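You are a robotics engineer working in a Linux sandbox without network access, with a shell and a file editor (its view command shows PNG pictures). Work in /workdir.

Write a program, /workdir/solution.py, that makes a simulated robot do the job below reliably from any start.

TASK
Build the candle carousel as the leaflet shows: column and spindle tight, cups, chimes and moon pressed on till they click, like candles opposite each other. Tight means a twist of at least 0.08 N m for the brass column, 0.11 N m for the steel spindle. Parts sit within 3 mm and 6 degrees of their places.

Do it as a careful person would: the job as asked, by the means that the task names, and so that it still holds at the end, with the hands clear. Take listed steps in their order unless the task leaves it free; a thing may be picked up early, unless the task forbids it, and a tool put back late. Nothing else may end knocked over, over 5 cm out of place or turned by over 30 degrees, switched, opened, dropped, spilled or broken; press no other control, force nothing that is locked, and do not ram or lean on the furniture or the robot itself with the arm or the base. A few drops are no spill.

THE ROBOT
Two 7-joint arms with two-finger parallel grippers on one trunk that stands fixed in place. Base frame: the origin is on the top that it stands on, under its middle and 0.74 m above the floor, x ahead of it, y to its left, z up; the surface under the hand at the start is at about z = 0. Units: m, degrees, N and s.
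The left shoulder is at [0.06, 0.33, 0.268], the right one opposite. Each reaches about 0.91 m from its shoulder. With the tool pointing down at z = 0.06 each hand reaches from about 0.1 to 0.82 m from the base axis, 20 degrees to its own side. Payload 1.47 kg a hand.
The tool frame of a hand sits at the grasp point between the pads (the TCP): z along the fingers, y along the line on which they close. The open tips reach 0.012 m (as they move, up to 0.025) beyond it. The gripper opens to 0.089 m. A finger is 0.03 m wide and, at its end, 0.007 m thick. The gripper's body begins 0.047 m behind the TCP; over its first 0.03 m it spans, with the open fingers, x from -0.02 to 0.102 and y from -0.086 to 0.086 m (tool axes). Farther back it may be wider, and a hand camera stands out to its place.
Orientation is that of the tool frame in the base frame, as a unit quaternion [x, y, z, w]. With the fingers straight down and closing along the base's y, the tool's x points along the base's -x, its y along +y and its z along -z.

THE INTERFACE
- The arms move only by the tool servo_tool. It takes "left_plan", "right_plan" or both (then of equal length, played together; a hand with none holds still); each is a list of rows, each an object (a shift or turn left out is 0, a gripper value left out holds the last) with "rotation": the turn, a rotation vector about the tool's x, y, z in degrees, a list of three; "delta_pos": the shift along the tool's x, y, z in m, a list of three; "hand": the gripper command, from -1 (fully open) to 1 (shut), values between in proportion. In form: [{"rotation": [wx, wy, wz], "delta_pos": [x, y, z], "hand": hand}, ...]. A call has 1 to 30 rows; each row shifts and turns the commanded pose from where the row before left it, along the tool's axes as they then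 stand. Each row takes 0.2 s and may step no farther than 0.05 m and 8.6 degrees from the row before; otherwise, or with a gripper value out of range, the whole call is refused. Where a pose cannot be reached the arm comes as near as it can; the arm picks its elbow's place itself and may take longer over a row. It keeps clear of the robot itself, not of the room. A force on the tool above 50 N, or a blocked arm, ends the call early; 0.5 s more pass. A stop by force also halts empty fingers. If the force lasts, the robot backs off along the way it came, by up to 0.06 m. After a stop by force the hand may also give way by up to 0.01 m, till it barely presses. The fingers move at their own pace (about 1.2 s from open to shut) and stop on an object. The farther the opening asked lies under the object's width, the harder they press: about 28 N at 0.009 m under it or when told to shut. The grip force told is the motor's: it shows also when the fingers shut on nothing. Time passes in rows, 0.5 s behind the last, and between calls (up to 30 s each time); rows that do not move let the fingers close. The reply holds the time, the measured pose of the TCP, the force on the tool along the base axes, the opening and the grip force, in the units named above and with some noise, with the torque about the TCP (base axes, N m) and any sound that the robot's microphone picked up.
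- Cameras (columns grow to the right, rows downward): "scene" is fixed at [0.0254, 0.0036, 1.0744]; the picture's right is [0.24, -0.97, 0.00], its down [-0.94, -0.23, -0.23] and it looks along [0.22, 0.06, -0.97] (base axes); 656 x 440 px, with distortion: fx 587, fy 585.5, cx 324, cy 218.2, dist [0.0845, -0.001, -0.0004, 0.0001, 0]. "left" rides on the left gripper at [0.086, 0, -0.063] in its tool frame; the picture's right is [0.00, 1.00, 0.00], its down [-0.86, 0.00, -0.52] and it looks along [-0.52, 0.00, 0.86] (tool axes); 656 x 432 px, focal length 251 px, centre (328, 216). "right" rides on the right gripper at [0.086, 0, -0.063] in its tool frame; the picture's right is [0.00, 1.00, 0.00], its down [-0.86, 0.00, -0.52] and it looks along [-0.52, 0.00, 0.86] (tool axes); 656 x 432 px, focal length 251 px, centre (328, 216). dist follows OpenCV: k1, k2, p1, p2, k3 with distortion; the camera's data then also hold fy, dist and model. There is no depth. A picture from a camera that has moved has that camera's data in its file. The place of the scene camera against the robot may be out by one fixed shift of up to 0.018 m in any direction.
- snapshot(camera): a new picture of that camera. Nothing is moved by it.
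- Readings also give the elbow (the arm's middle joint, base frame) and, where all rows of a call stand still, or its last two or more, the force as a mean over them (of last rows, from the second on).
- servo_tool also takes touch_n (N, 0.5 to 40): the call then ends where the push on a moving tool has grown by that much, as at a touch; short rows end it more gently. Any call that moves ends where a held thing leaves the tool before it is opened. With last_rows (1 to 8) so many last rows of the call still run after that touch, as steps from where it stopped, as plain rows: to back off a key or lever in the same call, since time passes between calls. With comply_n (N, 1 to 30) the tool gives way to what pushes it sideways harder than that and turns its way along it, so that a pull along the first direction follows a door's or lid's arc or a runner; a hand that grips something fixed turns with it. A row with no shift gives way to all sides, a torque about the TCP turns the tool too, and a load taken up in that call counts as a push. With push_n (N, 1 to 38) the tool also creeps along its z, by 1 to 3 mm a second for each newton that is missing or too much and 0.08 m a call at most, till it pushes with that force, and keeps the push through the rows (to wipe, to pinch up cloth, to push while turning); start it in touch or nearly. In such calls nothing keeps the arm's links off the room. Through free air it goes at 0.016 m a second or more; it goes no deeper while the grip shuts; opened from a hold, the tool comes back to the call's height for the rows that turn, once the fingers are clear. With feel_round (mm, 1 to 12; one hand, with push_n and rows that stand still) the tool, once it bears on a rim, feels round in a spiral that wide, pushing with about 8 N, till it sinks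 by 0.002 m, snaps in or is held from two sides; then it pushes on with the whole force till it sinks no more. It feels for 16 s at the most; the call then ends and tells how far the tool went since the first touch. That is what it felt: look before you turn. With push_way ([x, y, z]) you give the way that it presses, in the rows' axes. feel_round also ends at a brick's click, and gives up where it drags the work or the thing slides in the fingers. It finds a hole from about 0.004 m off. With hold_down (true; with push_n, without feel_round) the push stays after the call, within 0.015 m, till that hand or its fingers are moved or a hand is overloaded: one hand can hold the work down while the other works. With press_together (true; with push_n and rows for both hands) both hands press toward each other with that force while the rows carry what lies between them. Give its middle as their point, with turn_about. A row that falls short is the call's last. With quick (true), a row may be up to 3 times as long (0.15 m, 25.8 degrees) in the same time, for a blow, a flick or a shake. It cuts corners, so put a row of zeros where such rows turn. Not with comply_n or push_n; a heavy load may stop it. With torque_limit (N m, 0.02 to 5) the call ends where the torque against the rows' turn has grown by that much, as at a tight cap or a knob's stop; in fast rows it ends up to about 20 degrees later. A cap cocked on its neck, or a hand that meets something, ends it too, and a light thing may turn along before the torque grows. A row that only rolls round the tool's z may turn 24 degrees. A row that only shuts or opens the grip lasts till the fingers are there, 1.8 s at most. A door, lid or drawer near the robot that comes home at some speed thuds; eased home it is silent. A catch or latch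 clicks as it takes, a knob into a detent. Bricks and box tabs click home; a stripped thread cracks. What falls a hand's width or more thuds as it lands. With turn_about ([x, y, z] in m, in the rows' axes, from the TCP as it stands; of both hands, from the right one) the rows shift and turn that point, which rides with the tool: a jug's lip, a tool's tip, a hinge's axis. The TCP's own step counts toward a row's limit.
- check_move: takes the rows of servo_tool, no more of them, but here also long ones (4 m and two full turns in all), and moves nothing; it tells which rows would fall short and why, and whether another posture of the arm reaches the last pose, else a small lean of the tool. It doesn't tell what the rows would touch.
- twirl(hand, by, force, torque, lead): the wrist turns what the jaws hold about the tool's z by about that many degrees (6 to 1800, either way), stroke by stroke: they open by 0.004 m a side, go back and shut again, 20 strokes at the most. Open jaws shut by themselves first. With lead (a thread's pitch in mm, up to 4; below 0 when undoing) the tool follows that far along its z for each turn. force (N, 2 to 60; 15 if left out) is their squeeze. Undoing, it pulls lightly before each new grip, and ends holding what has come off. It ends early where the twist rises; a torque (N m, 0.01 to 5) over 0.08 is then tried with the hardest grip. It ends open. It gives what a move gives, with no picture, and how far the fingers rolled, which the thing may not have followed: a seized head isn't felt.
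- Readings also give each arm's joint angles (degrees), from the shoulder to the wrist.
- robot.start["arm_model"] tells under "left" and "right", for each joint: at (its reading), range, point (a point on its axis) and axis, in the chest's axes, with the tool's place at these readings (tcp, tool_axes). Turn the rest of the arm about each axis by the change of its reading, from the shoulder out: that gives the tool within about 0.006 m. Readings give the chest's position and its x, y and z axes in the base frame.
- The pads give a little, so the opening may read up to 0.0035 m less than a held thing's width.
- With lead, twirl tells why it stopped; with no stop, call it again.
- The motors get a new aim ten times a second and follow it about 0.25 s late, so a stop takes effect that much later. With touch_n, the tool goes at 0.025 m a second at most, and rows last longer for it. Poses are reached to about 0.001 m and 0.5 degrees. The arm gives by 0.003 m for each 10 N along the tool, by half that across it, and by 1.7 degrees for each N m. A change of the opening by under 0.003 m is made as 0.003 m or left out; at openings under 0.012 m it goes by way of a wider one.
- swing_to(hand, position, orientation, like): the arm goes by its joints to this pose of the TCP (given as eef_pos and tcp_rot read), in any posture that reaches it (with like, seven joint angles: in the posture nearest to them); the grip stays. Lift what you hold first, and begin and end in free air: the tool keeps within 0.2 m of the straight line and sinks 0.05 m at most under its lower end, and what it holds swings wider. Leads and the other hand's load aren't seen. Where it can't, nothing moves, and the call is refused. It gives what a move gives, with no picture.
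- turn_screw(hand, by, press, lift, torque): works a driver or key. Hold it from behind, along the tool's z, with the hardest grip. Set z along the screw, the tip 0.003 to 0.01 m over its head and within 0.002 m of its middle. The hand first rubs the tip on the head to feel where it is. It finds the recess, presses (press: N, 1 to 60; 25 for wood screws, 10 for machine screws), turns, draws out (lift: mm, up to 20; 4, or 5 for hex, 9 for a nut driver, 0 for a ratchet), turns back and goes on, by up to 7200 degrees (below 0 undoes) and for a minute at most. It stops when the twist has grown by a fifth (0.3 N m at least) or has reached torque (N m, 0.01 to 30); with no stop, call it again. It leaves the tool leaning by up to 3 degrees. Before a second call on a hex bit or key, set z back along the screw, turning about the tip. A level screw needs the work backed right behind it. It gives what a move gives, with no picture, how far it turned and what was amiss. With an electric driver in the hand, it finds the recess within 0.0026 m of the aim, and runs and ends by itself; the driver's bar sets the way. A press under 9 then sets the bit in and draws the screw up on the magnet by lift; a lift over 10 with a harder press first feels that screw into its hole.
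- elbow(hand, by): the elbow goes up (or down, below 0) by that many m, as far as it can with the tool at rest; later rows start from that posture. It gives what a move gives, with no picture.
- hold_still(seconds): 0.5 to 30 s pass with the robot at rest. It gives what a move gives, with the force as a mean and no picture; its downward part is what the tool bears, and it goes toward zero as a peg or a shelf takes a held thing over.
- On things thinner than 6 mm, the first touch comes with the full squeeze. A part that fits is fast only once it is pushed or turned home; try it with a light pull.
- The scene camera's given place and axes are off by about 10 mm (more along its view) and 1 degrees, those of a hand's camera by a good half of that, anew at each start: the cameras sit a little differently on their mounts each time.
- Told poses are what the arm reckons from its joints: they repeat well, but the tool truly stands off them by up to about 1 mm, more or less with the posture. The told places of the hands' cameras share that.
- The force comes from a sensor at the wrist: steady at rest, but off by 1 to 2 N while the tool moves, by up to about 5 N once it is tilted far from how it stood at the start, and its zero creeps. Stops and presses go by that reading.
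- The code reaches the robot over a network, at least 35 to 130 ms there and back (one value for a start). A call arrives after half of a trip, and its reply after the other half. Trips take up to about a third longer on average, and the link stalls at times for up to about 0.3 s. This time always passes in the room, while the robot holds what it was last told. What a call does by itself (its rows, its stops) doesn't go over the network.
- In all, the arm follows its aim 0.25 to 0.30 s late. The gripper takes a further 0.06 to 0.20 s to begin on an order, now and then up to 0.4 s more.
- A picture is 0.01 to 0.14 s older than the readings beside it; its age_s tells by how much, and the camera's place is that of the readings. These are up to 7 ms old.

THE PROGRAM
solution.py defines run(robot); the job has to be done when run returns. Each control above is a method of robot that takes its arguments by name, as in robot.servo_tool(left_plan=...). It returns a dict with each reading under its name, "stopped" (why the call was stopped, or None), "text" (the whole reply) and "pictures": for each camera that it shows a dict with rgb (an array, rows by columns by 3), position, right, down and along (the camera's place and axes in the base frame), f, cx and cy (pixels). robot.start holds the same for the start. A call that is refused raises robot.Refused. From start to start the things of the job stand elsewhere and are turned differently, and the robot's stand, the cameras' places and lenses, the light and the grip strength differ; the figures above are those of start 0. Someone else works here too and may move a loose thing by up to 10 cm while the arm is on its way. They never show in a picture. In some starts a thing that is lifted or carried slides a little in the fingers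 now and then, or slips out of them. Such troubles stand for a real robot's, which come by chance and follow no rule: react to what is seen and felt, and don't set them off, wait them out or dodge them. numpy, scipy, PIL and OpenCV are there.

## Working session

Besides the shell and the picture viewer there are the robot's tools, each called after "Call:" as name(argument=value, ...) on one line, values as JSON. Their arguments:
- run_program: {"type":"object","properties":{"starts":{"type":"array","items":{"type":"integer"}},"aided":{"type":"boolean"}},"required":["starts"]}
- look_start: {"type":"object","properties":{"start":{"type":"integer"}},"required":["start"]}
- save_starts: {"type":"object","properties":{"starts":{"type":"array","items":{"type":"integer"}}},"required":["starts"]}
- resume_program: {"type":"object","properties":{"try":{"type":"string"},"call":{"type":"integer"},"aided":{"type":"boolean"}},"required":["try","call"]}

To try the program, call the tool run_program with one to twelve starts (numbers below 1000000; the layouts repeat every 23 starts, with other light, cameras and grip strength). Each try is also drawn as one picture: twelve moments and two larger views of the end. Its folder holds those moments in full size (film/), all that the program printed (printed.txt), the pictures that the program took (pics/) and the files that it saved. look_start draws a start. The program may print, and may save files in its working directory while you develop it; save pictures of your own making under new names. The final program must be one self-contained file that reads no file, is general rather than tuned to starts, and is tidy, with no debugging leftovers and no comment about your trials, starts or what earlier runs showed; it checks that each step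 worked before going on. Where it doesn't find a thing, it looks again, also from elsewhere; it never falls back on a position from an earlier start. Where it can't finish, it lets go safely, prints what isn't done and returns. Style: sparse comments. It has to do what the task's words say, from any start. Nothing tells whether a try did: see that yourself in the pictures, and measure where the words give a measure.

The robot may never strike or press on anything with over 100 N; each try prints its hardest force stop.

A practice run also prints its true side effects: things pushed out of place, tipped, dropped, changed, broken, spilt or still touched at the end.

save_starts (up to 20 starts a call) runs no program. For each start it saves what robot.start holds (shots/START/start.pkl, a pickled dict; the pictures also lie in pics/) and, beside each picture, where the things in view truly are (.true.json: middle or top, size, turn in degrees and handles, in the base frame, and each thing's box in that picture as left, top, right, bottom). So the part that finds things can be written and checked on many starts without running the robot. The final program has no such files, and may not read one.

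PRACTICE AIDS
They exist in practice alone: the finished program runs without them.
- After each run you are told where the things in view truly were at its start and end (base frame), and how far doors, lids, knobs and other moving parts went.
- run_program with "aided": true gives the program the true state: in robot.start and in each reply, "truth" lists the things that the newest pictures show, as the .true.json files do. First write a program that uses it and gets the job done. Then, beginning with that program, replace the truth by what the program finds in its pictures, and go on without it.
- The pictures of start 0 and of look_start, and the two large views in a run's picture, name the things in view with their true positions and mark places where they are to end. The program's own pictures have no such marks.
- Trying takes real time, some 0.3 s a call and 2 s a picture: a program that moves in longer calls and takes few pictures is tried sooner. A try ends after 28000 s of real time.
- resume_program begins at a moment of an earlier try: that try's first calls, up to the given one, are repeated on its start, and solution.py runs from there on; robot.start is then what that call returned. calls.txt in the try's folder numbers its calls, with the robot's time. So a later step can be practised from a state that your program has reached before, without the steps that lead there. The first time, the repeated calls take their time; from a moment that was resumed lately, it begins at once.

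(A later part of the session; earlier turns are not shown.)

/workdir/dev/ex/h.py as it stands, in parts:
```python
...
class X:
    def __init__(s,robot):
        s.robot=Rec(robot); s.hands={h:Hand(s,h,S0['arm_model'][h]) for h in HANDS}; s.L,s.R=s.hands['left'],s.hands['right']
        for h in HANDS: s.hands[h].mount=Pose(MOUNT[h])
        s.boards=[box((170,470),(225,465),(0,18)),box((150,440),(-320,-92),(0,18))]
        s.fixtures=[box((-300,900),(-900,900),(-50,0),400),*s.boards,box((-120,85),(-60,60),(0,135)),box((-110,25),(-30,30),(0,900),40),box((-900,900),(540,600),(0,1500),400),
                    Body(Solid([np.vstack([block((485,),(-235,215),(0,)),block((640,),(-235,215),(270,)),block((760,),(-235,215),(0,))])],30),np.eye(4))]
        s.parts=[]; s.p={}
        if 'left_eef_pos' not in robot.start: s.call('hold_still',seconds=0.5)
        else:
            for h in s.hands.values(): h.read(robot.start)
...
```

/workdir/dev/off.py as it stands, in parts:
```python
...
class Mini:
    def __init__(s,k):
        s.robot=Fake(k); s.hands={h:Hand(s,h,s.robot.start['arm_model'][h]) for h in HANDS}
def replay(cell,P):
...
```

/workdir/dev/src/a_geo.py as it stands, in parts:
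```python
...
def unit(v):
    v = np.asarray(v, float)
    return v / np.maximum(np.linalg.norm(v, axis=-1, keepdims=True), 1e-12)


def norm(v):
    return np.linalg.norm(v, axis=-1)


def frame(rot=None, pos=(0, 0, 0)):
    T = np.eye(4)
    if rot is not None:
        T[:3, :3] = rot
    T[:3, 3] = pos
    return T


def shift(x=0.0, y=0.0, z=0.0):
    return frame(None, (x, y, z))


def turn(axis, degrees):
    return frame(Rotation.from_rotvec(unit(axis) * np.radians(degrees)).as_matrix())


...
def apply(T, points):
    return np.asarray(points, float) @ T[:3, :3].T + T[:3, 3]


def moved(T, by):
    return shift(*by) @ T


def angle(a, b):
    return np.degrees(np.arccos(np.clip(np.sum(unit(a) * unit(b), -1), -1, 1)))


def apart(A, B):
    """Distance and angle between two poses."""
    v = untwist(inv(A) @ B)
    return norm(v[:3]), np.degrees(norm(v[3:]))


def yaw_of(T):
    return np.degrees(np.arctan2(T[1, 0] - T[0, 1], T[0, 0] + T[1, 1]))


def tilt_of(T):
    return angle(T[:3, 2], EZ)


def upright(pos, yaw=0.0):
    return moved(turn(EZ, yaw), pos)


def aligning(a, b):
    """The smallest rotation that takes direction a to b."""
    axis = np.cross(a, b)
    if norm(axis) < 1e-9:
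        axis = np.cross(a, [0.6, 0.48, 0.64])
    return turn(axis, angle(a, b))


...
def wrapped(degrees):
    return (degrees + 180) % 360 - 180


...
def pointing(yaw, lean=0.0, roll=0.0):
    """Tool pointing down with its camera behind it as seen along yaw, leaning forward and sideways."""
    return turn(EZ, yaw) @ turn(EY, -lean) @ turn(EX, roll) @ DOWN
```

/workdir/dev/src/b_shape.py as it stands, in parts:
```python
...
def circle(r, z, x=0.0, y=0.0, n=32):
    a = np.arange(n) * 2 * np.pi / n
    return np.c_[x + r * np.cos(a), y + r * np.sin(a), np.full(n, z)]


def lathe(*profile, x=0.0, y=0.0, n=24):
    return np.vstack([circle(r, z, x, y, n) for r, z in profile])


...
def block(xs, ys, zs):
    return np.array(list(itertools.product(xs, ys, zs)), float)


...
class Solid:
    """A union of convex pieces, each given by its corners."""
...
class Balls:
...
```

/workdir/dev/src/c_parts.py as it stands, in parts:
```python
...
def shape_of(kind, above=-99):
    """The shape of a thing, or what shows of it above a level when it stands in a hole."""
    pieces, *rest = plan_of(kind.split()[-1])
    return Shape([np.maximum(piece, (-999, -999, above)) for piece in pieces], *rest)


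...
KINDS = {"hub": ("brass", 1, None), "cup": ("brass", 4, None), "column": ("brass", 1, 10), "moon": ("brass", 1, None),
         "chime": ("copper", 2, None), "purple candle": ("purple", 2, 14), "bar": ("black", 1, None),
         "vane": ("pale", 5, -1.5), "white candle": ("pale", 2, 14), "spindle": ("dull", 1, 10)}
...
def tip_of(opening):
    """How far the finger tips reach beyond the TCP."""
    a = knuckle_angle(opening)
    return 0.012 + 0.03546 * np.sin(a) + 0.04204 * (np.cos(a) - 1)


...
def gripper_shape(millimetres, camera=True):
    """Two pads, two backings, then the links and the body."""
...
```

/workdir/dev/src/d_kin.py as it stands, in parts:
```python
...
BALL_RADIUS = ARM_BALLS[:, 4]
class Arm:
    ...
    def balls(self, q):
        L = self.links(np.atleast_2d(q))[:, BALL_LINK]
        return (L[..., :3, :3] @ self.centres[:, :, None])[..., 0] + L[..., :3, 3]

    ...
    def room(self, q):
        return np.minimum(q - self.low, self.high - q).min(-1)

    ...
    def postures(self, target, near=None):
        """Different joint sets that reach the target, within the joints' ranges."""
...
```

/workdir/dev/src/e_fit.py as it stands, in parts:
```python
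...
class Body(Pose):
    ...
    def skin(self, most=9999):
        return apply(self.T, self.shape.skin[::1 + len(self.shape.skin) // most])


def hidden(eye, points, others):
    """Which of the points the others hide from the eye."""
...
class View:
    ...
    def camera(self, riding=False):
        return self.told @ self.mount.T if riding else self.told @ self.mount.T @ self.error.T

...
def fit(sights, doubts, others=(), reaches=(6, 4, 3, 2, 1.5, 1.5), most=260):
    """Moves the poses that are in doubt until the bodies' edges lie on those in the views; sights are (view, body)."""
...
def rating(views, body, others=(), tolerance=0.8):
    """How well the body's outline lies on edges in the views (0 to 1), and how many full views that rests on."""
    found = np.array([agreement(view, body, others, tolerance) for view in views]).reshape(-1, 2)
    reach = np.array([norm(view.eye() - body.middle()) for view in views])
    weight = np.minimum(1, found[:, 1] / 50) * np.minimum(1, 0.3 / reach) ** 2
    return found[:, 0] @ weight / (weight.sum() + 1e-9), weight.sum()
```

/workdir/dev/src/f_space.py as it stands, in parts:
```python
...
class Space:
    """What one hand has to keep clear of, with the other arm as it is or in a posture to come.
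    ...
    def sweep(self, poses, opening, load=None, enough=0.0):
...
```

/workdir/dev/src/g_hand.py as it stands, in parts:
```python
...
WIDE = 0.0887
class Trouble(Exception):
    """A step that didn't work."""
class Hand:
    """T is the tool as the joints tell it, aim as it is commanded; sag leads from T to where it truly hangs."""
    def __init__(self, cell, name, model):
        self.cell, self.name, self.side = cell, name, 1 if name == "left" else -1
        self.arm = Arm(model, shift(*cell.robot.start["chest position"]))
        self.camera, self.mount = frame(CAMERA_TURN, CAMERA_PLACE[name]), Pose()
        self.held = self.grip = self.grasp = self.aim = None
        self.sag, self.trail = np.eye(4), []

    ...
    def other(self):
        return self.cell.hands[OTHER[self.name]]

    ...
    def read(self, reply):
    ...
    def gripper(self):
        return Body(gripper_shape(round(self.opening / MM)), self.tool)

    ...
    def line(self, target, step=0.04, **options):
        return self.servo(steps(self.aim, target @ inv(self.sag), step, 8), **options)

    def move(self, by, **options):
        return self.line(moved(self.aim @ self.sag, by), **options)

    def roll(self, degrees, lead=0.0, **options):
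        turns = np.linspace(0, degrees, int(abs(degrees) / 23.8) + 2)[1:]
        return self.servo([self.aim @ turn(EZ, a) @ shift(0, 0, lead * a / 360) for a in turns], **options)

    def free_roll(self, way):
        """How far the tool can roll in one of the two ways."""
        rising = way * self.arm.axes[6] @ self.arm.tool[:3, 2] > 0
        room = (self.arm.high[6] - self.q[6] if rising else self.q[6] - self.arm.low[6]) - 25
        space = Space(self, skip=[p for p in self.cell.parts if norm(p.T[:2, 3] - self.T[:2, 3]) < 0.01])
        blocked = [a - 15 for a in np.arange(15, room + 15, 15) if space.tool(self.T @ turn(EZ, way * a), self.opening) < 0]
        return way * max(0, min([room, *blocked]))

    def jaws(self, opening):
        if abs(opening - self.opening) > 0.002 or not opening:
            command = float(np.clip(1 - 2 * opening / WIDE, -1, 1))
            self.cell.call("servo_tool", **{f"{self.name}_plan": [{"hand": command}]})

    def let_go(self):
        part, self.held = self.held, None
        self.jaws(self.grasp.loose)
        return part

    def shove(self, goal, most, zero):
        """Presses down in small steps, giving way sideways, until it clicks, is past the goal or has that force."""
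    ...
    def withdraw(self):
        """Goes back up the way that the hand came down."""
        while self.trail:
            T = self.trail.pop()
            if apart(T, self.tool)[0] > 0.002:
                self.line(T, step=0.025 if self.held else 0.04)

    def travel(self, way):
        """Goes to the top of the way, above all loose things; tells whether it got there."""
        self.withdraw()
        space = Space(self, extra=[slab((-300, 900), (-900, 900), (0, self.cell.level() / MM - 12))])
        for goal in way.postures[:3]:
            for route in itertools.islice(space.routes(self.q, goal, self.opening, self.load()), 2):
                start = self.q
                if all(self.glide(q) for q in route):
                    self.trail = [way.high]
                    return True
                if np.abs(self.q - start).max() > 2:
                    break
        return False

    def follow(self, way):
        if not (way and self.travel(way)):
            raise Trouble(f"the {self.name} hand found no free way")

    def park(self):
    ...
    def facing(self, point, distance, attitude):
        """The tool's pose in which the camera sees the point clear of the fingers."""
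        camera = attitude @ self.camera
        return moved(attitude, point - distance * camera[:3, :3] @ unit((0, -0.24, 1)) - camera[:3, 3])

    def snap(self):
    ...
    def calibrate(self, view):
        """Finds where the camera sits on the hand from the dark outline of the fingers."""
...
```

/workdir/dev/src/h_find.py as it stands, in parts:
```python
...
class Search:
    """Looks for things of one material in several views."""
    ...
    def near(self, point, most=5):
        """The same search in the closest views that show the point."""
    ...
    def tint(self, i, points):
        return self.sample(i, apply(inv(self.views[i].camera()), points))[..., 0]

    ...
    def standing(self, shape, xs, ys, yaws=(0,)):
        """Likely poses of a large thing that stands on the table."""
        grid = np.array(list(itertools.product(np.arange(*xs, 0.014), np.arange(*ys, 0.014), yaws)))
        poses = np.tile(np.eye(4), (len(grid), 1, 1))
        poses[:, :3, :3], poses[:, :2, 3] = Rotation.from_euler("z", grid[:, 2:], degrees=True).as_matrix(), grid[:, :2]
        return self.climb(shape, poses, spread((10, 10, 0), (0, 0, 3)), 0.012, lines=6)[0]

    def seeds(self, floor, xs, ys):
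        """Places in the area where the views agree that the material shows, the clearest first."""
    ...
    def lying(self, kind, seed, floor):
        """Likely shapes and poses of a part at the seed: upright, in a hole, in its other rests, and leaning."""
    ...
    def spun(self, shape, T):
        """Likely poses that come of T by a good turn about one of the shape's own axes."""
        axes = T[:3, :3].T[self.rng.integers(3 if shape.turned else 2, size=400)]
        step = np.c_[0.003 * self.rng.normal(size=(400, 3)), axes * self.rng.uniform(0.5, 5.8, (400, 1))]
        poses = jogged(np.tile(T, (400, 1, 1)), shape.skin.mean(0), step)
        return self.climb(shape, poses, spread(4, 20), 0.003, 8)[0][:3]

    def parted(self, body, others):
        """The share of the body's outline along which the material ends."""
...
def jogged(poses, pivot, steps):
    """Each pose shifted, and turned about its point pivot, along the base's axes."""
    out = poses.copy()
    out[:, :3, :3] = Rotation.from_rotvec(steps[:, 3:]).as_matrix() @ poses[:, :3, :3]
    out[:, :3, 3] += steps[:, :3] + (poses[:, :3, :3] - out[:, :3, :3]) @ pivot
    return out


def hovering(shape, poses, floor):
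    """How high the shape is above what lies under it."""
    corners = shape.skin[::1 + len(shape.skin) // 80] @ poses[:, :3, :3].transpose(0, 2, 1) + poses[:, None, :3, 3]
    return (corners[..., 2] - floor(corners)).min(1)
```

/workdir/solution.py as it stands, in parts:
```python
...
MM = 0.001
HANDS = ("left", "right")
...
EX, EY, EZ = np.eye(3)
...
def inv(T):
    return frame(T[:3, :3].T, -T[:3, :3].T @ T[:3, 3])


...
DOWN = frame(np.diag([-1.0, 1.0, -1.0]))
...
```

```bash
cd /workdir && python3 - <<'E'
def rep(a,b):
    global s
    assert a in s,a
    s=s.replace(a,b)
p='dev/src/g_hand.py'; s=open(p).read()
rep("self.sag, self.trail = np.eye(4), []","self.sag, self.ceiling, self.backing = np.eye(4), 0.0, 0.0")
rep('''        """Goes back up the way that the hand came down."""
        while self.trail:
            T = self.trail.pop()
            if apart(T, self.tool)[0] > 0.002:
                self.line(T, step=0.025 if self.held else 0.04)
''','''        """Backs out of where the fingers are and rises to the height from which the hand came down."""
        backing, self.backing = self.backing, 0.0
        if backing:
            self.move(-backing * self.T[:3, 2], step=0.015)
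        if self.ceiling > self.T[2, 3] + 0.003:
            self.move((self.ceiling - self.T[2, 3]) * EZ, step=0.025 if self.held else 0.035)
        self.ceiling = 0.0
''')
rep("self.trail = [way.high]","self.ceiling = way.high[2, 3]")
rep('''    def let_go(self):''','''    def close_on(self, part, grasp):
        self.jaws(0)
        if not -0.003 < self.opening - grasp.width < 0.002:
            width = self.opening
            self.jaws(max(grasp.wide, width + 0.008))
            raise Trouble(f"the fingers closed to {width / MM:.0f} mm, not on the {part.kind}")
        grip = inv(self.tool) @ part.T
        self.grip = shift(y=-apply(grip, grasp.centre)[1]) @ grip
        self.held, self.grasp, part.shape = part, grasp, shape_of(part.kind)

    def let_go(self):''')
open(p,'w').write(s)
E
cat > dev/src/i_scene.py <<'E'


# ---------------------------------------------------------------- what is where

def slab(xs, ys, zs, spacing=400):
    return Body(Solid([block(xs, ys, zs)], spacing))


def easel(T, half):
    return Body(Solid([np.vstack([block((-1, 260), (-half, half), (0,)), block((145, 150), (-half, half), (260,))])], 30), T)


def merit_of(part):
    return part.merit


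def view_doubts(views, mm):
    return {view.error: doubt(mm, 0.12) for view in views}


class Part(Body):
    """A part that is fitted has a host, and a seat in the host's frame."""

    def __init__(self, kind, T, shape=None):
        super().__init__(shape or shape_of(kind), T)
        self.kind, self.merit, self.host, self.seat = kind, 0.0, None, None

    def doubt(self, mm, tilt, yaw):
        return doubt(mm, (tilt, tilt, yaw if self.shape.turned else 1e-3), shift(*self.shape.middle))


class Scene:
    def __init__(self):
        self.parts, self.boards, self.base = [], [], None
        self.room = [slab((-300, 900), (-900, 900), (-50, 0)), slab((-120, 85), (-60, 60), (0, 135), 12),
                     slab((-110, 25), (-30, 30), (0, 900), 40)]
        self.wall, self.leaflet = slab((-900, 900), (455, 900), (0, 1500)), easel(shift(0.46), 400)
        self.clutter = [slab((100, 550), (-500, 455), (0, 110), 60)]

    @property
    def fixtures(self):
        return [*self.room, self.wall, self.leaflet, *self.boards, *self.clutter]

    def solids(self, *without):
        return [body for body in (*self.boards, self.leaflet, *self.parts) if body not in without]

    def fitted(self, kind):
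        return [part for part in self.parts if part.kind == kind and (part.host or part is self.base)]

    def loose(self, kind):
        return [part for part in self.parts if part.kind == kind and not part.host]

    def missing(self):
        return [kind for kind, (_, count, _) in KINDS.items() if sum(part.kind == kind for part in self.parts) < count]

    def unfitted(self):
        return [kind for kind in JOINTS for _ in range(KINDS[kind][1] - len(self.fitted(kind)))]

    def level(self):
        """The height that no loose part reaches, wherever it is put."""
        return 0.018 + max([0.05] + [2 * shape_of(kind).middle[2] for kind in self.unfitted()])

    def top(self):
        return max(part.skin()[:, 2].max() for part in self.parts if part.host or part is self.base)

    def floor(self, points):
        """Height of the surface under each point."""
        height = np.zeros(points.shape[:-1])
        for board in self.boards:
            height[(np.abs(apply(inv(board.T), points)[..., :2]) < (0.145, 0.12)).all(-1)] = 0.018
        if self.base:
            height[norm(points[..., :2] - self.base.T[:2, 3]) < 0.075] = 0.014
        return height

    def seats(self, kind):
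        """The places still free for a kind of part, as hosts and poses on them."""
        joint = JOINTS[kind]
        hosts = self.fitted(joint.host)
        if joint.host == "cup":
            bar = inv(self.fitted("bar")[0].T)
            hosts = [cup for cup in hosts if (np.prod(apply(bar, cup.T[:3, 3])[:2]) > 0) == (kind == "purple candle")]
        spots = [turn(EZ, bearing) @ shift(joint.radius * MM, 0, joint.level * MM) for bearing in joint.bearings]
        return [(host, spot) for host in hosts for spot in spots
                if not any(part.host is host and norm(part.seat[:3, 3] - spot[:3, 3]) < 0.006 for part in self.parts)]

    def attach(self, part, host, seat):
        part.host, part.seat = host, seat if part.shape.turned else shift(*seat[:3, 3])
        self.parts.append(self.parts.pop(self.parts.index(part)))
        self.settle()

    def settle(self):
        for part in self.parts:
            if part.host:
                part.T = part.host.T @ part.seat

    def keep_turn(self, part):
        """Takes over how the bar or the hub is seen to be turned on its seat."""
        seen = inv(part.host.T) @ part.T if part.host else None
        if part.kind == "bar":
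            part.seat = upright(part.seat[:3, 3], yaw_of(seen))
        if part.kind == "hub":
            part.seat = frame(seen[:3, :3], apply(part.seat, HUB_PIVOT) - seen[:3, :3] @ HUB_PIVOT)

    def locate_wall(self, views):
        """The side wall is where wood on the table meets paler plaster above it."""
        search, ys = Search(views, "paper"), np.arange(0.42, 0.85, 0.004)
        foot = np.stack(np.meshgrid(np.linspace(0.15, 0.7, 24), ys, [0.0]), -1)[:, :, 0]
        steps = [search.tint(i, foot + 0.012 * EZ) - search.tint(i, foot - 0.012 * EY) for i in range(len(views))]
        steps = np.clip(np.hstack(steps), -0.3, 0.8)
        step = np.nansum(steps, 1) / (np.isfinite(steps).sum(1) + 10)
        if step.max() > 0.2:
            self.wall = slab((-900, 900), (ys[step > 0.8 * step.max()].mean() / MM - 6, 1000), (0, 1500))

    def locate_base(self, views):
        search = Search(views, "black", [self.leaflet])
        base = Part("base", search.standing(shape_of("base"), (0.12, 0.52), (-0.3, 0.25))[0])
        fit([(view, base) for view in views], {base: doubt((8, 8, 0.01), 0.01)}, reaches=(6, 4, 3))
        search, yaws = Search(views, "brass"), np.arange(0, 90, 1.5)
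        pins = np.array([apply(base.T @ turn(EZ, yaw + 45), circle(0.058, 0.019, n=4)) for yaw in yaws])
        glint = np.hstack([search.tint(i, pins) for i in range(len(views))])
        base.T = base.T @ turn(EZ, yaws[np.nansum(np.abs(glint - np.nanmedian(glint)).clip(max=1), 1).argmax()])
        return base

    def locate_fixtures(self, views):
        """Finds the base, the boards and the leaflet, and with them where the cameras truly sit."""
        base, pine, paper = self.locate_base(views), Search(views, "pine"), Search(views, "paper")
        things = [Body(shape_of("board"), pine.standing(shape_of("board"), (0.2, 0.47), ys)[0])
                  for ys in ((0.03, 0.5), (-0.55, -0.05))]
        things += [Body(shape_of("leaflet"), paper.standing(shape_of("leaflet"), (0.42, 0.62), (-0.3, 0.3))[0]), base]
        doubts = {thing: doubt((10, 10, 0.2), (0.03, 0.03, 3)) for thing in things}
        doubts.update({view.mount: doubt(6, 0.7) for view in views}, **{})
        fit([(view, thing) for view in views for thing in (*things, *view.fingers)], {**doubts, **view_doubts(views, 0.3)},
            reaches=(9, 6, 4, 3, 2, 1.5), most=140)
        if min(rating(views, thing)[0] for thing in things) < 0.55:
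            return False
        self.boards = [Body(Solid([block((-145, 145), (-120, 120), (0, 18))], 12), thing.T) for thing in things[:2]]
        self.leaflet, self.base, self.clutter, self.parts = easel(things[2].T, 213), base, [], [base]
        return True

    def judge(self, search, kind, shape, T):
        """A part of the kind fitted to the views from T, with its merit."""
        part, others = Part(kind, T, shape), self.solids()
        fit([(view, part) for view in search.views], {part: part.doubt((4, 4, 2), 6, 6)}, others, (4, 2.5, 1.5), 140)
        merit, weight = rating(search.views, part, others)
        gap = abs(hovering(shape, part.T[None], self.floor)[0])
        part.merit = merit * min(1, search.parted(part, others) / 0.5) * weight / (weight + 0.2)
        part.merit += 0.03 * (tilt_of(part.T) < 8) - min(0.1, 20 * max(0, gap - 0.002))
        return part

    def match(self, search, kinds, seed, known=None):
        """The likeliest part at the seed; one that is known already is also tried turned about."""
        tries = [(kind, *guess) for kind in kinds for guess in search.lying(kind, seed, self.floor)]
        if known:
            tries += [(known.kind, shape_of(known.kind), T) for T in search.spun(shape_of(known.kind), known.T)]
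        best = max([*(self.judge(search, *guess) for guess in tries), *[known] * bool(known)], key=merit_of, default=None)
        if best and best.merit > 0.4 and best is not known and best.shape is shape_of(best.kind):
            over = jogged(best.T[None], best.shape.skin.mean(0), np.r_[0, 0, 0, np.pi * best.T[:3, 0]][None])[0]
            best = max(best, self.judge(search, best.kind, best.shape, over), key=merit_of)
        return best

    def taken(self, points):
        """Whether a good share of the points lies in a part that is known."""
        return any(np.mean(part.shape.depth(apply(inv(part.T), points)).min(-1) < 0.004) > 0.35
                   for part in self.parts if part is not self.base)

    def searching(self, views, material):
        return Search(views, material, [self.leaflet, self.wall, *self.room[1:]])

    def identify(self, views):
        """Looks in the views for every part that is missing."""
        def wanted(seed):
            return [kind for kind in self.missing() if KINDS[kind][0] == material and not self.taken(seed)]

        def accept(part, least):
            if part.merit > least and part.kind in self.missing() and not self.taken(part.skin()):
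                self.parts.append(part)

        for material in dict.fromkeys(KINDS[kind][0] for kind in self.missing()):
            search, doubtful = self.searching(views, material), []
            for seed in search.seeds(self.floor, (-0.03, 0.66), (-0.6, self.wall.shape.corners[:, 1].min()))[:25]:
                part = self.match(search.near(seed), wanted(seed), seed)
                if part:
                    accept(part, 0.66)
                    doubtful.append([seed, part])
            for most in (6, 3, 3):
                doubtful = sorted((pair for pair in doubtful if wanted(pair[0])), key=lambda pair: -pair[1].merit)
                for pair in doubtful[:most]:
                    seed, part = pair
                    if kinds := wanted(seed):
                        pair[1] = self.match(search.near(seed), kinds, seed, part if part.kind in kinds else None) or part
                        accept(pair[1], 0.62)
            for seed, part in sorted(doubtful, key=lambda pair: -pair[1].merit):
                accept(part, 0.38)
E
sed -i 's/, \*\*{})/)/' dev/src/i_scene.py
cat > dev/src/j_grasp.py <<'E'


# ---------------------------------------------------------------- how parts are held and joined (sizes in mm)

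# A part goes on its host at a level, at a radius and at one of the bearings, turned by any multiple of yaw.
# It first meets the host at the height clear over its seat, and has entered once it is lower than mouth.
Joint = collections.namedtuple("Joint", "host level radius bearings yaw clear mouth click torque", defaults=(False, 0))
JOINTS = {
    "column": Joint("base", 14, 0, [0], 30, 10.6, 6.5, torque=0.08),
    "bar": Joint("column", 75, 0, [0], 90, 23.5, 10),
    "spindle": Joint("bar", 14.3, 0, [0], 30, 9.2, 7.4, torque=0.11),
    "chime": Joint("bar", 6.7, 41, [0, 180], 15, 11, 7, click=True),
    "cup": Joint("base", 14, 58, [45, 135, 225, 315], 15, 9.5, 6, click=True),
    "purple candle": Joint("cup", 13, 0, [0], 15, 14.5, 11),
    "white candle": Joint("cup", 13, 0, [0], 15, 14.5, 11),
    "hub": Joint("spindle", 54.7, 0, [0], 30, 17.7, 13),
    "vane": Joint("hub", 20.7, 18.8, [0, 72, 144, 216, 288], 360, 12.5, 10),
    "moon": Joint("hub", 21.7, 0, [0], 20, 11.6, 7, click=True),
}
HUB_PIVOT = np.array([0, 0, 0.0177])

# Where the fingers can close on a part: the middle, the axis (r for any radius) and the width.
PINCHES = {
    "column": [((0, 0, z), "r", 17.7) for z in (12, 28, 55)],
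    "bar": [((0, 0, 6.7), "z", 13.5), ((0, 0, 7), "y", 17.6),
            *(((x, 0, 3.4), axis, width) for x in (-24, 24) for axis, width in (("y", 11.2), ("z", 6.7)))],
    "spindle": [((0, 0, z), "r", 16.1) for z in (8, 25)],
    "chime": [((0, 0, 22), "r", 12.3), ((0, 0, 2), "r", 33.5)],
    "cup": [((0, 0, 21), "r", 19.6), ((0, 0, 5.5), "r", 16.9), ((0, 0, 12), "r", 32)],
    "candle": [((0, 0, z), "r", 12.8) for z in (20, 45, 75)],
    "hub": [((0, 0, 28), "r", 6), ((0, 0, 5), "r", 51.8)],
    "vane": [((0, 0, -8.5), "x", 5.6), ((0, 0, -8.5), "y", 5.8)],
    "moon": [((0, 0, 7), "r", 13.7)],
}

# The grasps in which a part can be fitted: a pinch, then the tool's lean, its offset and its depth.
HOLDS = {
    "column": [((0, 0, 62), "r", 17.7, 0, 0, 11)],
    "bar": [*(((0, 0, 7.5), "y", 17.6, 0, offset, 5.5) for offset in (0, 9, -9)),
            *(((x, 0, 4), "y", 11.2, 0, 0, 3) for x in (27, -27))],
    "spindle": [((0, 0, 29), "r", 16.1, 0, 0, 11)],
    "chime": [((0, 0, 22), "r", 12.3, 0, 0, 5.6)],
    "cup": [((0, 0, 21), "r", 19.2, 0, 5, 6.9)],
    "candle": [((0, 0, 83), "r", 12.8, 0, 0, 11)],
    "hub": [((0, 0, 28), "r", 6, 0, 0, 5.4)],
    "vane": [((5, 0, 9), "y", 5.8, 30, -9.6, 4.4), ((5, 0, 9), "y", 5.8, -27, 2.9, 1.7)],
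    "moon": [((-7, 0, 30), "y", 3.5, 0, 7, 13.4)],
}
CLOSING = {"x": [turn(EZ, 90)], "y": [np.eye(4)], "z": [turn(EX, 90)], "r": [turn(EZ, a) for a in range(0, 360, 15)]}


class Grasp:
    """The tool in a part's frame; grasps of one family differ only by a turn about the part's axis."""

    def __init__(self, centre, closing, width, lean, offset, depth, flip, cost):
        self.centre, self.width, self.cost = np.array(centre) * MM, width * MM, cost
        self.wide, self.loose = max(self.width + 0.011, 0.015), max(self.width + 0.008, 0.0135)
        self.family = centre, lean, offset, flip
        place = shift(offset * MM, 0, tip_of(self.width) - depth * MM)
        self.T = shift(*self.centre) @ closing @ turn(EY, lean) @ place @ turn(EZ, flip) @ DOWN

    def fits(self, shape):
        """Whether the fingers can come in and close without meeting the rest of the part."""
        local = apply(inv(self.T), shape.skin)
        shut, wide = gripper_shape(round(self.width / MM + 2)), gripper_shape(round(self.wide / MM))
        return shut.depth(local).min() > 0 and min(wide.depth(local + back * EZ).min() for back in (0, 0.02)) > MM

    def doubt(self, mm, degrees):
        """A held part can slide along the pads and turn between them, and hardly otherwise."""
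        return doubt((mm, 0.25, mm), (0.7, degrees, 0.7), frame(self.T[:3, :3], self.centre))


@functools.cache
def holds_of(kind):
    return [Grasp(centre, closing, *rest, flip, 0.3 * number * (kind == "bar"))
            for number, (centre, axis, *rest) in enumerate(HOLDS[kind.split()[-1]])
            for closing in CLOSING[axis] for flip in (0, 180)]


@functools.cache
def pinches_of(kind):
    return [Grasp(centre, closing, width, lean, offset, depth, flip, abs(offset) / 40 + 1 / depth)
            for centre, axis, width in PINCHES[kind.split()[-1]] for closing in CLOSING[axis][:12]
            for lean in range(0, 360, 30 if axis == "r" else 15) for offset in (-10, 0, 10)
            for depth in (2.1, 4.5) for flip in (0, 180)]


def clearance(a, b):
    """The room between two bodies."""
    return min(one.shape.depth(apply(inv(one.T), two.skin())).min() for one, two in ((a, b), (b, a)))


def cramped(spare, enough=0.005):
    return 2 * max(0, 1 - spare / enough)


def cheapest(options, tries):
    """The cheapest of the first few options, each of which begins with its cost."""
    return min(itertools.islice(options, tries), key=lambda option: option[0], default=None)


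def ranked(options):
    return sorted(options, key=lambda option: option[0])
E
cat > dev/src/k_plan.py <<'E'


# ---------------------------------------------------------------- choosing grasps, seats and viewpoints

def picks(hand, part, grasps, luck):
    """The grasps that the hand can take on the part as it lies: cost, grasp, way and the length of the run-in."""
    space, options = Space(hand, skip=[part]), []
    for grasp in grasps:
        tool = part.T @ grasp.T
        if tool[2, 2] < -0.35:
            options.append((grasp.cost + 2 * (1 + tool[2, 2]) + luck(), grasp, tool))
    roomy = []
    for cost, grasp, tool in ranked(options)[:500]:
        spare = space.tool(tool, grasp.width)
        if spare > 0 and (spare := min(spare, space.tool(tool, grasp.wide))) > 0:
            roomy.append((cost + cramped(spare) / 2 + abs(wrapped(yaw_of(tool @ inv(hand.T)))) / 360, grasp, tool))
    for cost, grasp, tool in ranked(roomy):
        if grasp in holds_of(part.kind) or grasp.fits(part.shape):
            hang = apply(tool, gripper_shape(round(grasp.width / MM)).corners)[:, 2].min() - hand.cell.floor(part.middle()[None])[0]
            above = hand.cell.level() + hang + 0.018
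            for run in (0.03, 0.1):
                start = tool @ shift(0, 0, -run)
                if space.sweep([tool, start], grasp.wide) > 0:
                    if way := space.way([start, tool, moved(tool, 0.08 * EZ)], grasp.wide, above=above, margin=0.001):
                        yield cost + way.cost, grasp, way, run
                        break


def seatings(hand, part, grasp, grip):
    """The seats on which the hand can set the part in this grip: cost, host, seat and way."""
    cell, joint = hand.cell, JOINTS[part.kind]
    space, others, options = Space(hand, skip=[part]), cell.solids(part), []
    weights = sum(vane.seat[:2, 0] for vane in cell.fitted("vane"))
    for (host, spot), yaw in itertools.product(cell.seats(part.kind), range(0, 360, joint.yaw)):
        seat = spot @ turn(EZ, yaw)
        tool = host.T @ seat @ inv(grip)
        spare = space.tool(tool, grasp.loose)
        if spare > -0.001 and (spare := min(spare, space.tool(tool, grasp.width))) > -0.001:
            eye = apply(tool, hand.camera[:3, 3]) + 0.02 * EZ
            mouth = apply(host.T @ seat, circle(0.007, joint.clear * MM + 0.003, n=8))
            cost = cramped(spare) + 2 * hidden(eye, mouth, [o for o in others if o is not host]).mean()
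            cost += abs(wrapped(yaw_of(tool @ inv(hand.T)))) / 720
            options.append((cost + (norm(weights + seat[:2, 0]) if part.kind == "vane" else 0), host, seat, tool))
    for cost, host, seat, tool in ranked(options):
        hover = moved(tool, (joint.clear + 6) * MM * EZ)
        if way := space.way([hover, tool], grasp.loose, Body(shape_of(part.kind), grip), cell.top() + 0.008, -0.001):
            yield cost + way.cost, host, seat, way


def meetings(giver, part, grasp, grip):
    """Where the other hand can take the part over in a grasp that fits it: cost, grasp, the giver's pose and its way."""
    taker, load, options = giver.other, Body(shape_of(part.kind), grip), []
    fingers = [Body(gripper_shape(round(opening / MM)), inv(grip)) for opening in (grasp.width, grasp.wide)]
    for hold in holds_of(part.kind):
        spare = np.inf
        for back, body in ((0, fingers[0]), (0, fingers[1]), (0.02, fingers[0]), (0.05, fingers[0])):
            if spare > 0.0025:
                spare = min(spare, clearance(Body(gripper_shape(round(hold.wide / MM)), hold.T @ shift(0, 0, -back)), body))
        if spare > 0.0025:
            options.append((hold.cost + cramped(spare), hold))
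    space = Space(giver, skip=[part])
    for cost, hold in ranked(options)[:4]:
        mine, theirs = inv(grip)[:3, 2], hold.T[:3, 2]
        across = unit(theirs - mine) * giver.side
        up = unit(np.cross(across, np.cross(-mine - theirs + 1e-3 * hold.T[:3, 0], across)))
        level = frame(np.array([np.cross(across, up), across, up]))
        places = [(z / 0.1 + abs(y - 0.17 * giver.side) / 0.3 + (abs(yaw) + abs(pitch) + abs(roll)) / 70,
                   moved(turn(EZ, yaw) @ turn(EY, pitch) @ turn(EX, roll) @ level @ shift(*-hold.centre), (x, y, z)))
                  for x in (0.3, 0.38) for y in (-0.2, 0, 0.2) for z in (0.14, 0.19, 0.26, 0.34)
                  for yaw in (0, -35, 35) for pitch in (0, -35, 35) for roll in (0, -20, 20)]
        tries = 0
        for extra, T in ranked(places):
            tool, start = T @ inv(grip), T @ hold.T @ shift(0, 0, -0.05)
            if tries > 25 or min(space.tool(tool, grasp.wide, load), space.tool(start, hold.wide)) < 0.015:
                continue
            tries += 1
            way = space.way([tool, tool @ shift(0, 0, -0.05)], grasp.wide, load)
            if way and apart(way.high, tool)[0] < 0.03:
                posture = giver.arm.follow(way.postures[:1], [way.high, tool])[0, -1]
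                theirs = Space(taker, [part], (), posture, grasp.width).way([start, T @ hold.T], hold.wide, margin=0.001)
                if theirs:
                    yield cost + extra + way.cost + theirs.cost, hold, tool, way._replace(postures=way.postures[:1])
                    tries += 8


def viewpoints(hand, points, distance, heading, leans, unlike, subjects):
    """Poses from which the hand's camera sees the points, from another side than the eyes in unlike; with their ways."""
    space, middle, options = Space(hand), points.mean(0), []
    others = [*hand.cell.solids(*subjects), *hand.cell.room[1:], hand.other.gripper(),
              Body(Balls(hand.other.arm.balls(hand.other.q)[0], BALL_RADIUS))]
    for yaw, (number, lean) in itertools.product(range(0, 360, 20), enumerate(leans)):
        eye = apply(hand.facing(middle, distance, pointing(heading + yaw, lean)), hand.camera[:3, 3])
        cost = 5 * hidden(eye, points, others).mean() + abs(wrapped(yaw)) / 120 + 0.25 * number
        cost += sum(max(0, 55 - angle(eye - middle, other - middle)) / 12 for other in unlike)
        options += [(cost + 3 * (far - 1), hand.facing(middle, distance * far, pointing(heading + yaw, lean)))
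                    for far in (1, 1.2, 1.5)]
    free = (T for _, T in ranked(options) if space.tool(T, hand.opening) > 0.015)
    for T in itertools.islice(free, 40):
        if way := space.way([T], hand.opening, margin=0.012):
            if way.cost < 4:
                yield T, way
E
cat > dev/src/l_cell.py <<'E'


# ---------------------------------------------------------------- the job

# Where each hand looks to survey its side of the table: x, the distance to its side, and the heading toward the middle.
SURVEY = [(0.32, 0.04, 20), (0.3, 0.04, 110), (0.33, 0.24, 80), (0.3, 0.27, 0), (0.45, 0.27, 0), (0.4, 0.25, -60),
          (0.24, 0.2, 170), (0.11, 0.16, 160), (0.15, 0.44, 170)]
PECKS = np.vstack([circle(0, 0, n=1), circle(0.55 * MM, 0, n=5)[[0, 2, 4, 1, 3]], circle(MM, 0, n=7)[[1, 4, 0, 3, 6, 2, 5]]])


class Cell(Scene):
    def __init__(self, robot):
        super().__init__()
        self.robot, self.clicked, self.failures, self.rng = robot, False, 0, np.random.default_rng(0)
        self.hands = {name: Hand(self, name, robot.start["arm_model"][name]) for name in HANDS}
        for hand in self.hands.values():
            hand.read(robot.start)

    def call(self, name, **arguments):
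        reply = getattr(self.robot, name)(**arguments)
        self.clicked |= any(sound in str(reply.get("heard")) for sound in ("snap", "click"))
        if "left_eef_pos" in reply:
            for hand in self.hands.values():
                hand.read(reply)
        for hand in self.hands.values():
            if hand.held and (hand.opening < hand.grasp.width / 2 or "left the tool" in str(reply["stopped"])):
                part, hand.held, hand.aim = hand.held, None, hand.T
                self.parts.remove(part)
                self.last_seen = part.middle() * (1, 1, 0)
                raise Trouble(f"the {part.kind} slipped out of the fingers")
        return reply

    def luck(self):
        """After failures, choices are varied."""
        return self.rng.random() * min(self.failures, 3) * 0.4

    def nearest(self, point):
        return sorted(self.hands.values(), key=lambda hand: norm(hand.arm.shoulder - point))

    # ------------------------------------------------------------ looking

    def look(self, hand, points, distance, heading=None, leans=(0, 20), unlike=(), subjects=()):
        if heading is None:
            heading = yaw_of(hand.T @ inv(DOWN)) + 100 * self.luck()
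        options = viewpoints(hand, np.atleast_2d(points), distance, heading, leans, unlike, subjects)
        for T, way in itertools.islice(options, 3):
            if hand.travel(way):
                if apart(T, hand.T)[0] > 0.003:
                    hand.line(T)
                return hand.snap()
        return None

    def look_round(self, points, distance, count, subjects=(), leans=(0, 20)):
        """Views of the points from several sides."""
        views = []
        for hand in self.nearest(np.atleast_2d(points).mean(0)):
            if len(views) < count:
                hand.other.park()
            while len(views) < count:
                view = self.look(hand, points, distance, None, leans, [v.eye() for v in views], subjects)
                if not view:
                    break
                views.append(view)
        return views

    def scan(self, hand, looks, distance, turned=0):
        hand.other.park()
        hand.jaws(WIDE)
        for x, aside, heading in looks:
            if aside * hand.side < self.wall.shape.corners[:, 1].min():
                if view := self.look(hand, (x, aside * hand.side, 0.02), distance, turned - heading * hand.side, (0,)):
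                    yield view

    def survey(self):
        left, right = self.hands.values()
        views = [hand.snap() for hand in (left, right)]
        for hand, view in zip((left, right), views):
            hand.calibrate(view)
        self.locate_wall(views)
        for turned in (0, 40, -40):
            views = list(self.scan(right, SURVEY, 0.27, turned))
            for view in self.scan(left, SURVEY, 0.27, turned):
                views.append(view)
                self.locate_wall(views[-4:])
            if self.locate_fixtures(views):
                self.locate_wall(views)
                return self.search(views)
        raise Trouble("the base and the boards weren't found")

    def inspect(self, part):
        """Measures a loose part anew from close by, or forgets it if it isn't there; gives it and the views."""
        views = self.look_round(part.skin(24), 0.12 + part.shape.radius, 2, [part])
        self.parts.remove(part)
        self.last_seen = part.middle()
        search = self.searching(views, KINDS[part.kind][0])
        best = self.judge(search, part.kind, part.shape, part.T)
        if views and (best.merit < 0.7 or tilt_of(best.T) > 8):
            best = self.match(search, [part.kind], part.middle(), best)
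        if best.merit < 0.45 or self.taken(best.skin()):
            return None, views
        best.inspected = True
        self.parts.append(best)
        return best, views

    def search(self, views=()):
        """Looks until every part is accounted for: in the views, round the last place, then all over, ever closer."""
        def more_views():
            yield views
            if self.last_seen is not None:
                yield self.look_round(self.last_seen * (1, 1, 0) + 0.03 * EZ, 0.26, 4)
            first = self.last_seen if self.last_seen is not None else EY * (1 if self.missing()[0] in LEFT_KINDS else -1)
            for distance, looks in ((0.24, [(x, y, 50 + heading) for x, y, heading in SURVEY]),
                                    (0.19, [(x, y, heading) for y in (0.08, 0.24, 0.4) for x in (0.1, 0.27, 0.44)
                                            for heading in (0, 120)])):
                for hand in self.nearest(first):
                    yield list(self.scan(hand, looks, distance))

        batches = more_views()
        while self.missing():
            batch = next(batches, None)
            if batch is None:
                break
            known = list(self.parts)
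            if batch:
                self.identify(batch)
            for part in [part for part in self.parts if part not in known and part.merit < 0.64]:
                self.inspect(part)
        self.last_seen = None

    def check_carousel(self, views):
        """Measures the carousel anew, and looks for it if it isn't where it was."""
        base, before = self.base, self.base.T
        fit([(view, base) for view in views], {base: doubt((2, 2, 0.2), (0.03, 0.03, 0.7))}, self.solids(), (4, 3, 2, 1.5))
        merit, weight = rating(views, base, self.solids())
        if merit < 0.45 and weight > 0.2:
            base.T = before
            return False
        self.settle()
        return True

    def find_carousel(self):
        views = self.look_round(self.base.middle(), 0.33 + self.top() / 2, 3, self.parts)
        found, ratings = self.locate_base(views).T, {}
        for yaw in sorted(range(0, 360, 90), key=lambda yaw: apart(found @ turn(EZ, yaw), self.base.T)[1]):
            self.base.T = found @ turn(EZ, yaw)
            self.settle()
            ratings[yaw] = sum(rating(views, part, self.solids(), 2)[0] for part in self.parts if part.host) - 0.05 * len(ratings)
        self.base.T = found @ turn(EZ, max(ratings, key=ratings.get))
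        if not self.check_carousel(views):
            raise Trouble("the carousel wasn't found")

    def host_doubt(self, host):
        if host.kind == "hub":
            return doubt((0.8, 0.8, 0.6), (2.5, 2.5, 6), shift(*HUB_PIVOT))
        return host.doubt((0.9, 0.9, 0.6), 0.2, 2 if host.kind == "bar" else 0.4)

    def face_hub(self, hub, views):
        """The hub turns freely, so its turn is sought widely."""
        def merit(T):
            return rating(views, Body(hub.shape, T), self.solids(hub, *self.fitted("vane")), 1.5)[0]

        hub.T = max((hub.T @ turn(EZ, yaw) for yaw in (0, *range(-35, 36, 5))), key=merit)

    def measure(self, hand, views, host=None, earlier=()):
        """Measures how the part sits in the hand, and where its host is, in the frame of the first view."""
        part = hand.held
        doubts = {part: hand.grasp.doubt(1.5, 3), **view_doubts(views[1:], 1.2), **view_doubts(earlier, 0.3)}
        sights = [(view, part) for view in views]
        if host:
            doubts[host] = self.host_doubt(host)
            sights += [(view, host) for view in (*views, *earlier)]
        fit(sights, doubts, self.solids(), (6, 4, 3, 2, 1.5, 1.5))
        hand.grip = inv(hand.tool) @ part.T
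        if host:
            self.keep_turn(host)
        return rating(views, part, self.solids())[0]

    # ------------------------------------------------------------ fetching

    def choose(self, kind):
        """A loose part of the kind, freshly seen."""
        for _ in range(4):
            if not self.loose(kind):
                self.search()
            if not self.loose(kind):
                break
            part, views = self.inspect(min(self.loose(kind), key=lambda p: tilt_of(p.T) / 90 - p.T[1, 3] * np.sign(-p.T[1, 3]) + self.luck()))
            if part:
                return part, views
            self.search(views)
        raise Trouble(f"no {kind} was found")

    def approach(self, hand, part, grasp, run):
        """Goes the last stretch to the grasp, feeling its way, and closes."""
        goal = part.T @ grasp.T
        hand.line(goal @ shift(0, 0, -min(run, 0.025)), step=0.015)
        hand.backing = run
        if hand.line(goal, step=0.005, touch_n=6):
            if apart(goal, hand.tool)[0] > 0.003:
                raise Trouble(f"the fingers met something on their way to the {part.kind}")
            hand.move(-0.0006 * goal[:3, 2])
        hand.close_on(part, grasp)

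    def pick(self, hand, part, views, grasp, way, run):
        hand.withdraw()
        hand.jaws(grasp.wide)
        hand.follow(way)
        hand.line(part.T @ grasp.T @ shift(0, 0, -run))
        view, before = hand.snap(), part.middle()
        fit([(v, part) for v in (view, *views)], {part: part.doubt(1.5, 2, 3), **view_doubts(views, 0.6)},
            self.solids(), (4, 3, 2, 1.5))
        merit, weight = rating([view], part, self.solids())
        if norm(part.middle() - before) > 0.004 or merit < 0.35 and weight > 0.3:
            raise Trouble(f"the {part.kind} isn't where it was")
        self.approach(hand, part, grasp, run)
        if Space(hand).sweep([moved(hand.T, 0.004 * EZ), moved(hand.T, 0.15 * EZ)], hand.opening) > 0:
            hand.backing = 0.0
        hand.move((0.003 if hand.backing else 0.018) * EZ, step=0.004)
        hand.withdraw()
        self.measure(hand, [hand.snap()])

    def hand_over(self, giver):
        taker, part = giver.other, giver.held
        plan = cheapest(meetings(giver, part, giver.grasp, giver.grip), 3)
        if not plan:
            raise Trouble(f"the {part.kind} can't be handed over")
        _, hold, tool, way = plan
        giver.follow(way)
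        giver.line(tool)
        views = [giver.snap()]
        self.measure(giver, views)
        goal = part.T @ hold.T
        taker.jaws(hold.wide)
        taker.follow(Space(taker).way([goal @ shift(0, 0, -0.05), goal], hold.wide, margin=0.001))
        seen = Part(part.kind, part.T)
        for run in (0.05, 0.022):
            taker.line(seen.T @ hold.T @ shift(0, 0, -run))
            taker.backing = 0.05 - run
            views.append(taker.snap())
            fit([(view, seen) for view in views], {seen: seen.doubt(1.5, 2, 2), **view_doubts(views[:1], 1.2)},
                self.solids(part), (5, 4, 3, 2, 1.5))
        self.approach(taker, seen, hold, 0.022)
        giver.let_go()
        giver.backing, taker.backing = 0.05, 0.0
        self.parts[self.parts.index(part)] = seen
        giver.withdraw()
        self.measure(taker, [taker.snap()])

    def fetch(self, kind):
        """Brings a part of the kind into a hand that can fit it, and gives that hand."""
        part, views = self.choose(kind)

        def direct(hand):
            costs = {}
            for cost, grasp, *rest in itertools.islice(picks(hand, part, holds_of(kind), self.luck), 10):
                if grasp.family not in costs:
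                    costs[grasp.family] = cheapest(seatings(hand, part, grasp, inv(grasp.T)), 2)
                if costs[grasp.family]:
                    yield cost + costs[grasp.family][0], grasp, *rest

        def indirect(hand):
            for cost, grasp, *rest in itertools.islice(picks(hand, part, pinches_of(kind), self.luck), 60):
                if meeting := next(meetings(hand, part, grasp, inv(grasp.T)), None):
                    yield cost + meeting[0], grasp, *rest

        for options, tries in ((direct, 6), (indirect, 3)):
            for hand in self.nearest(part.middle()):
                if norm(hand.arm.shoulder - part.middle()) < 0.75:
                    hand.other.park()
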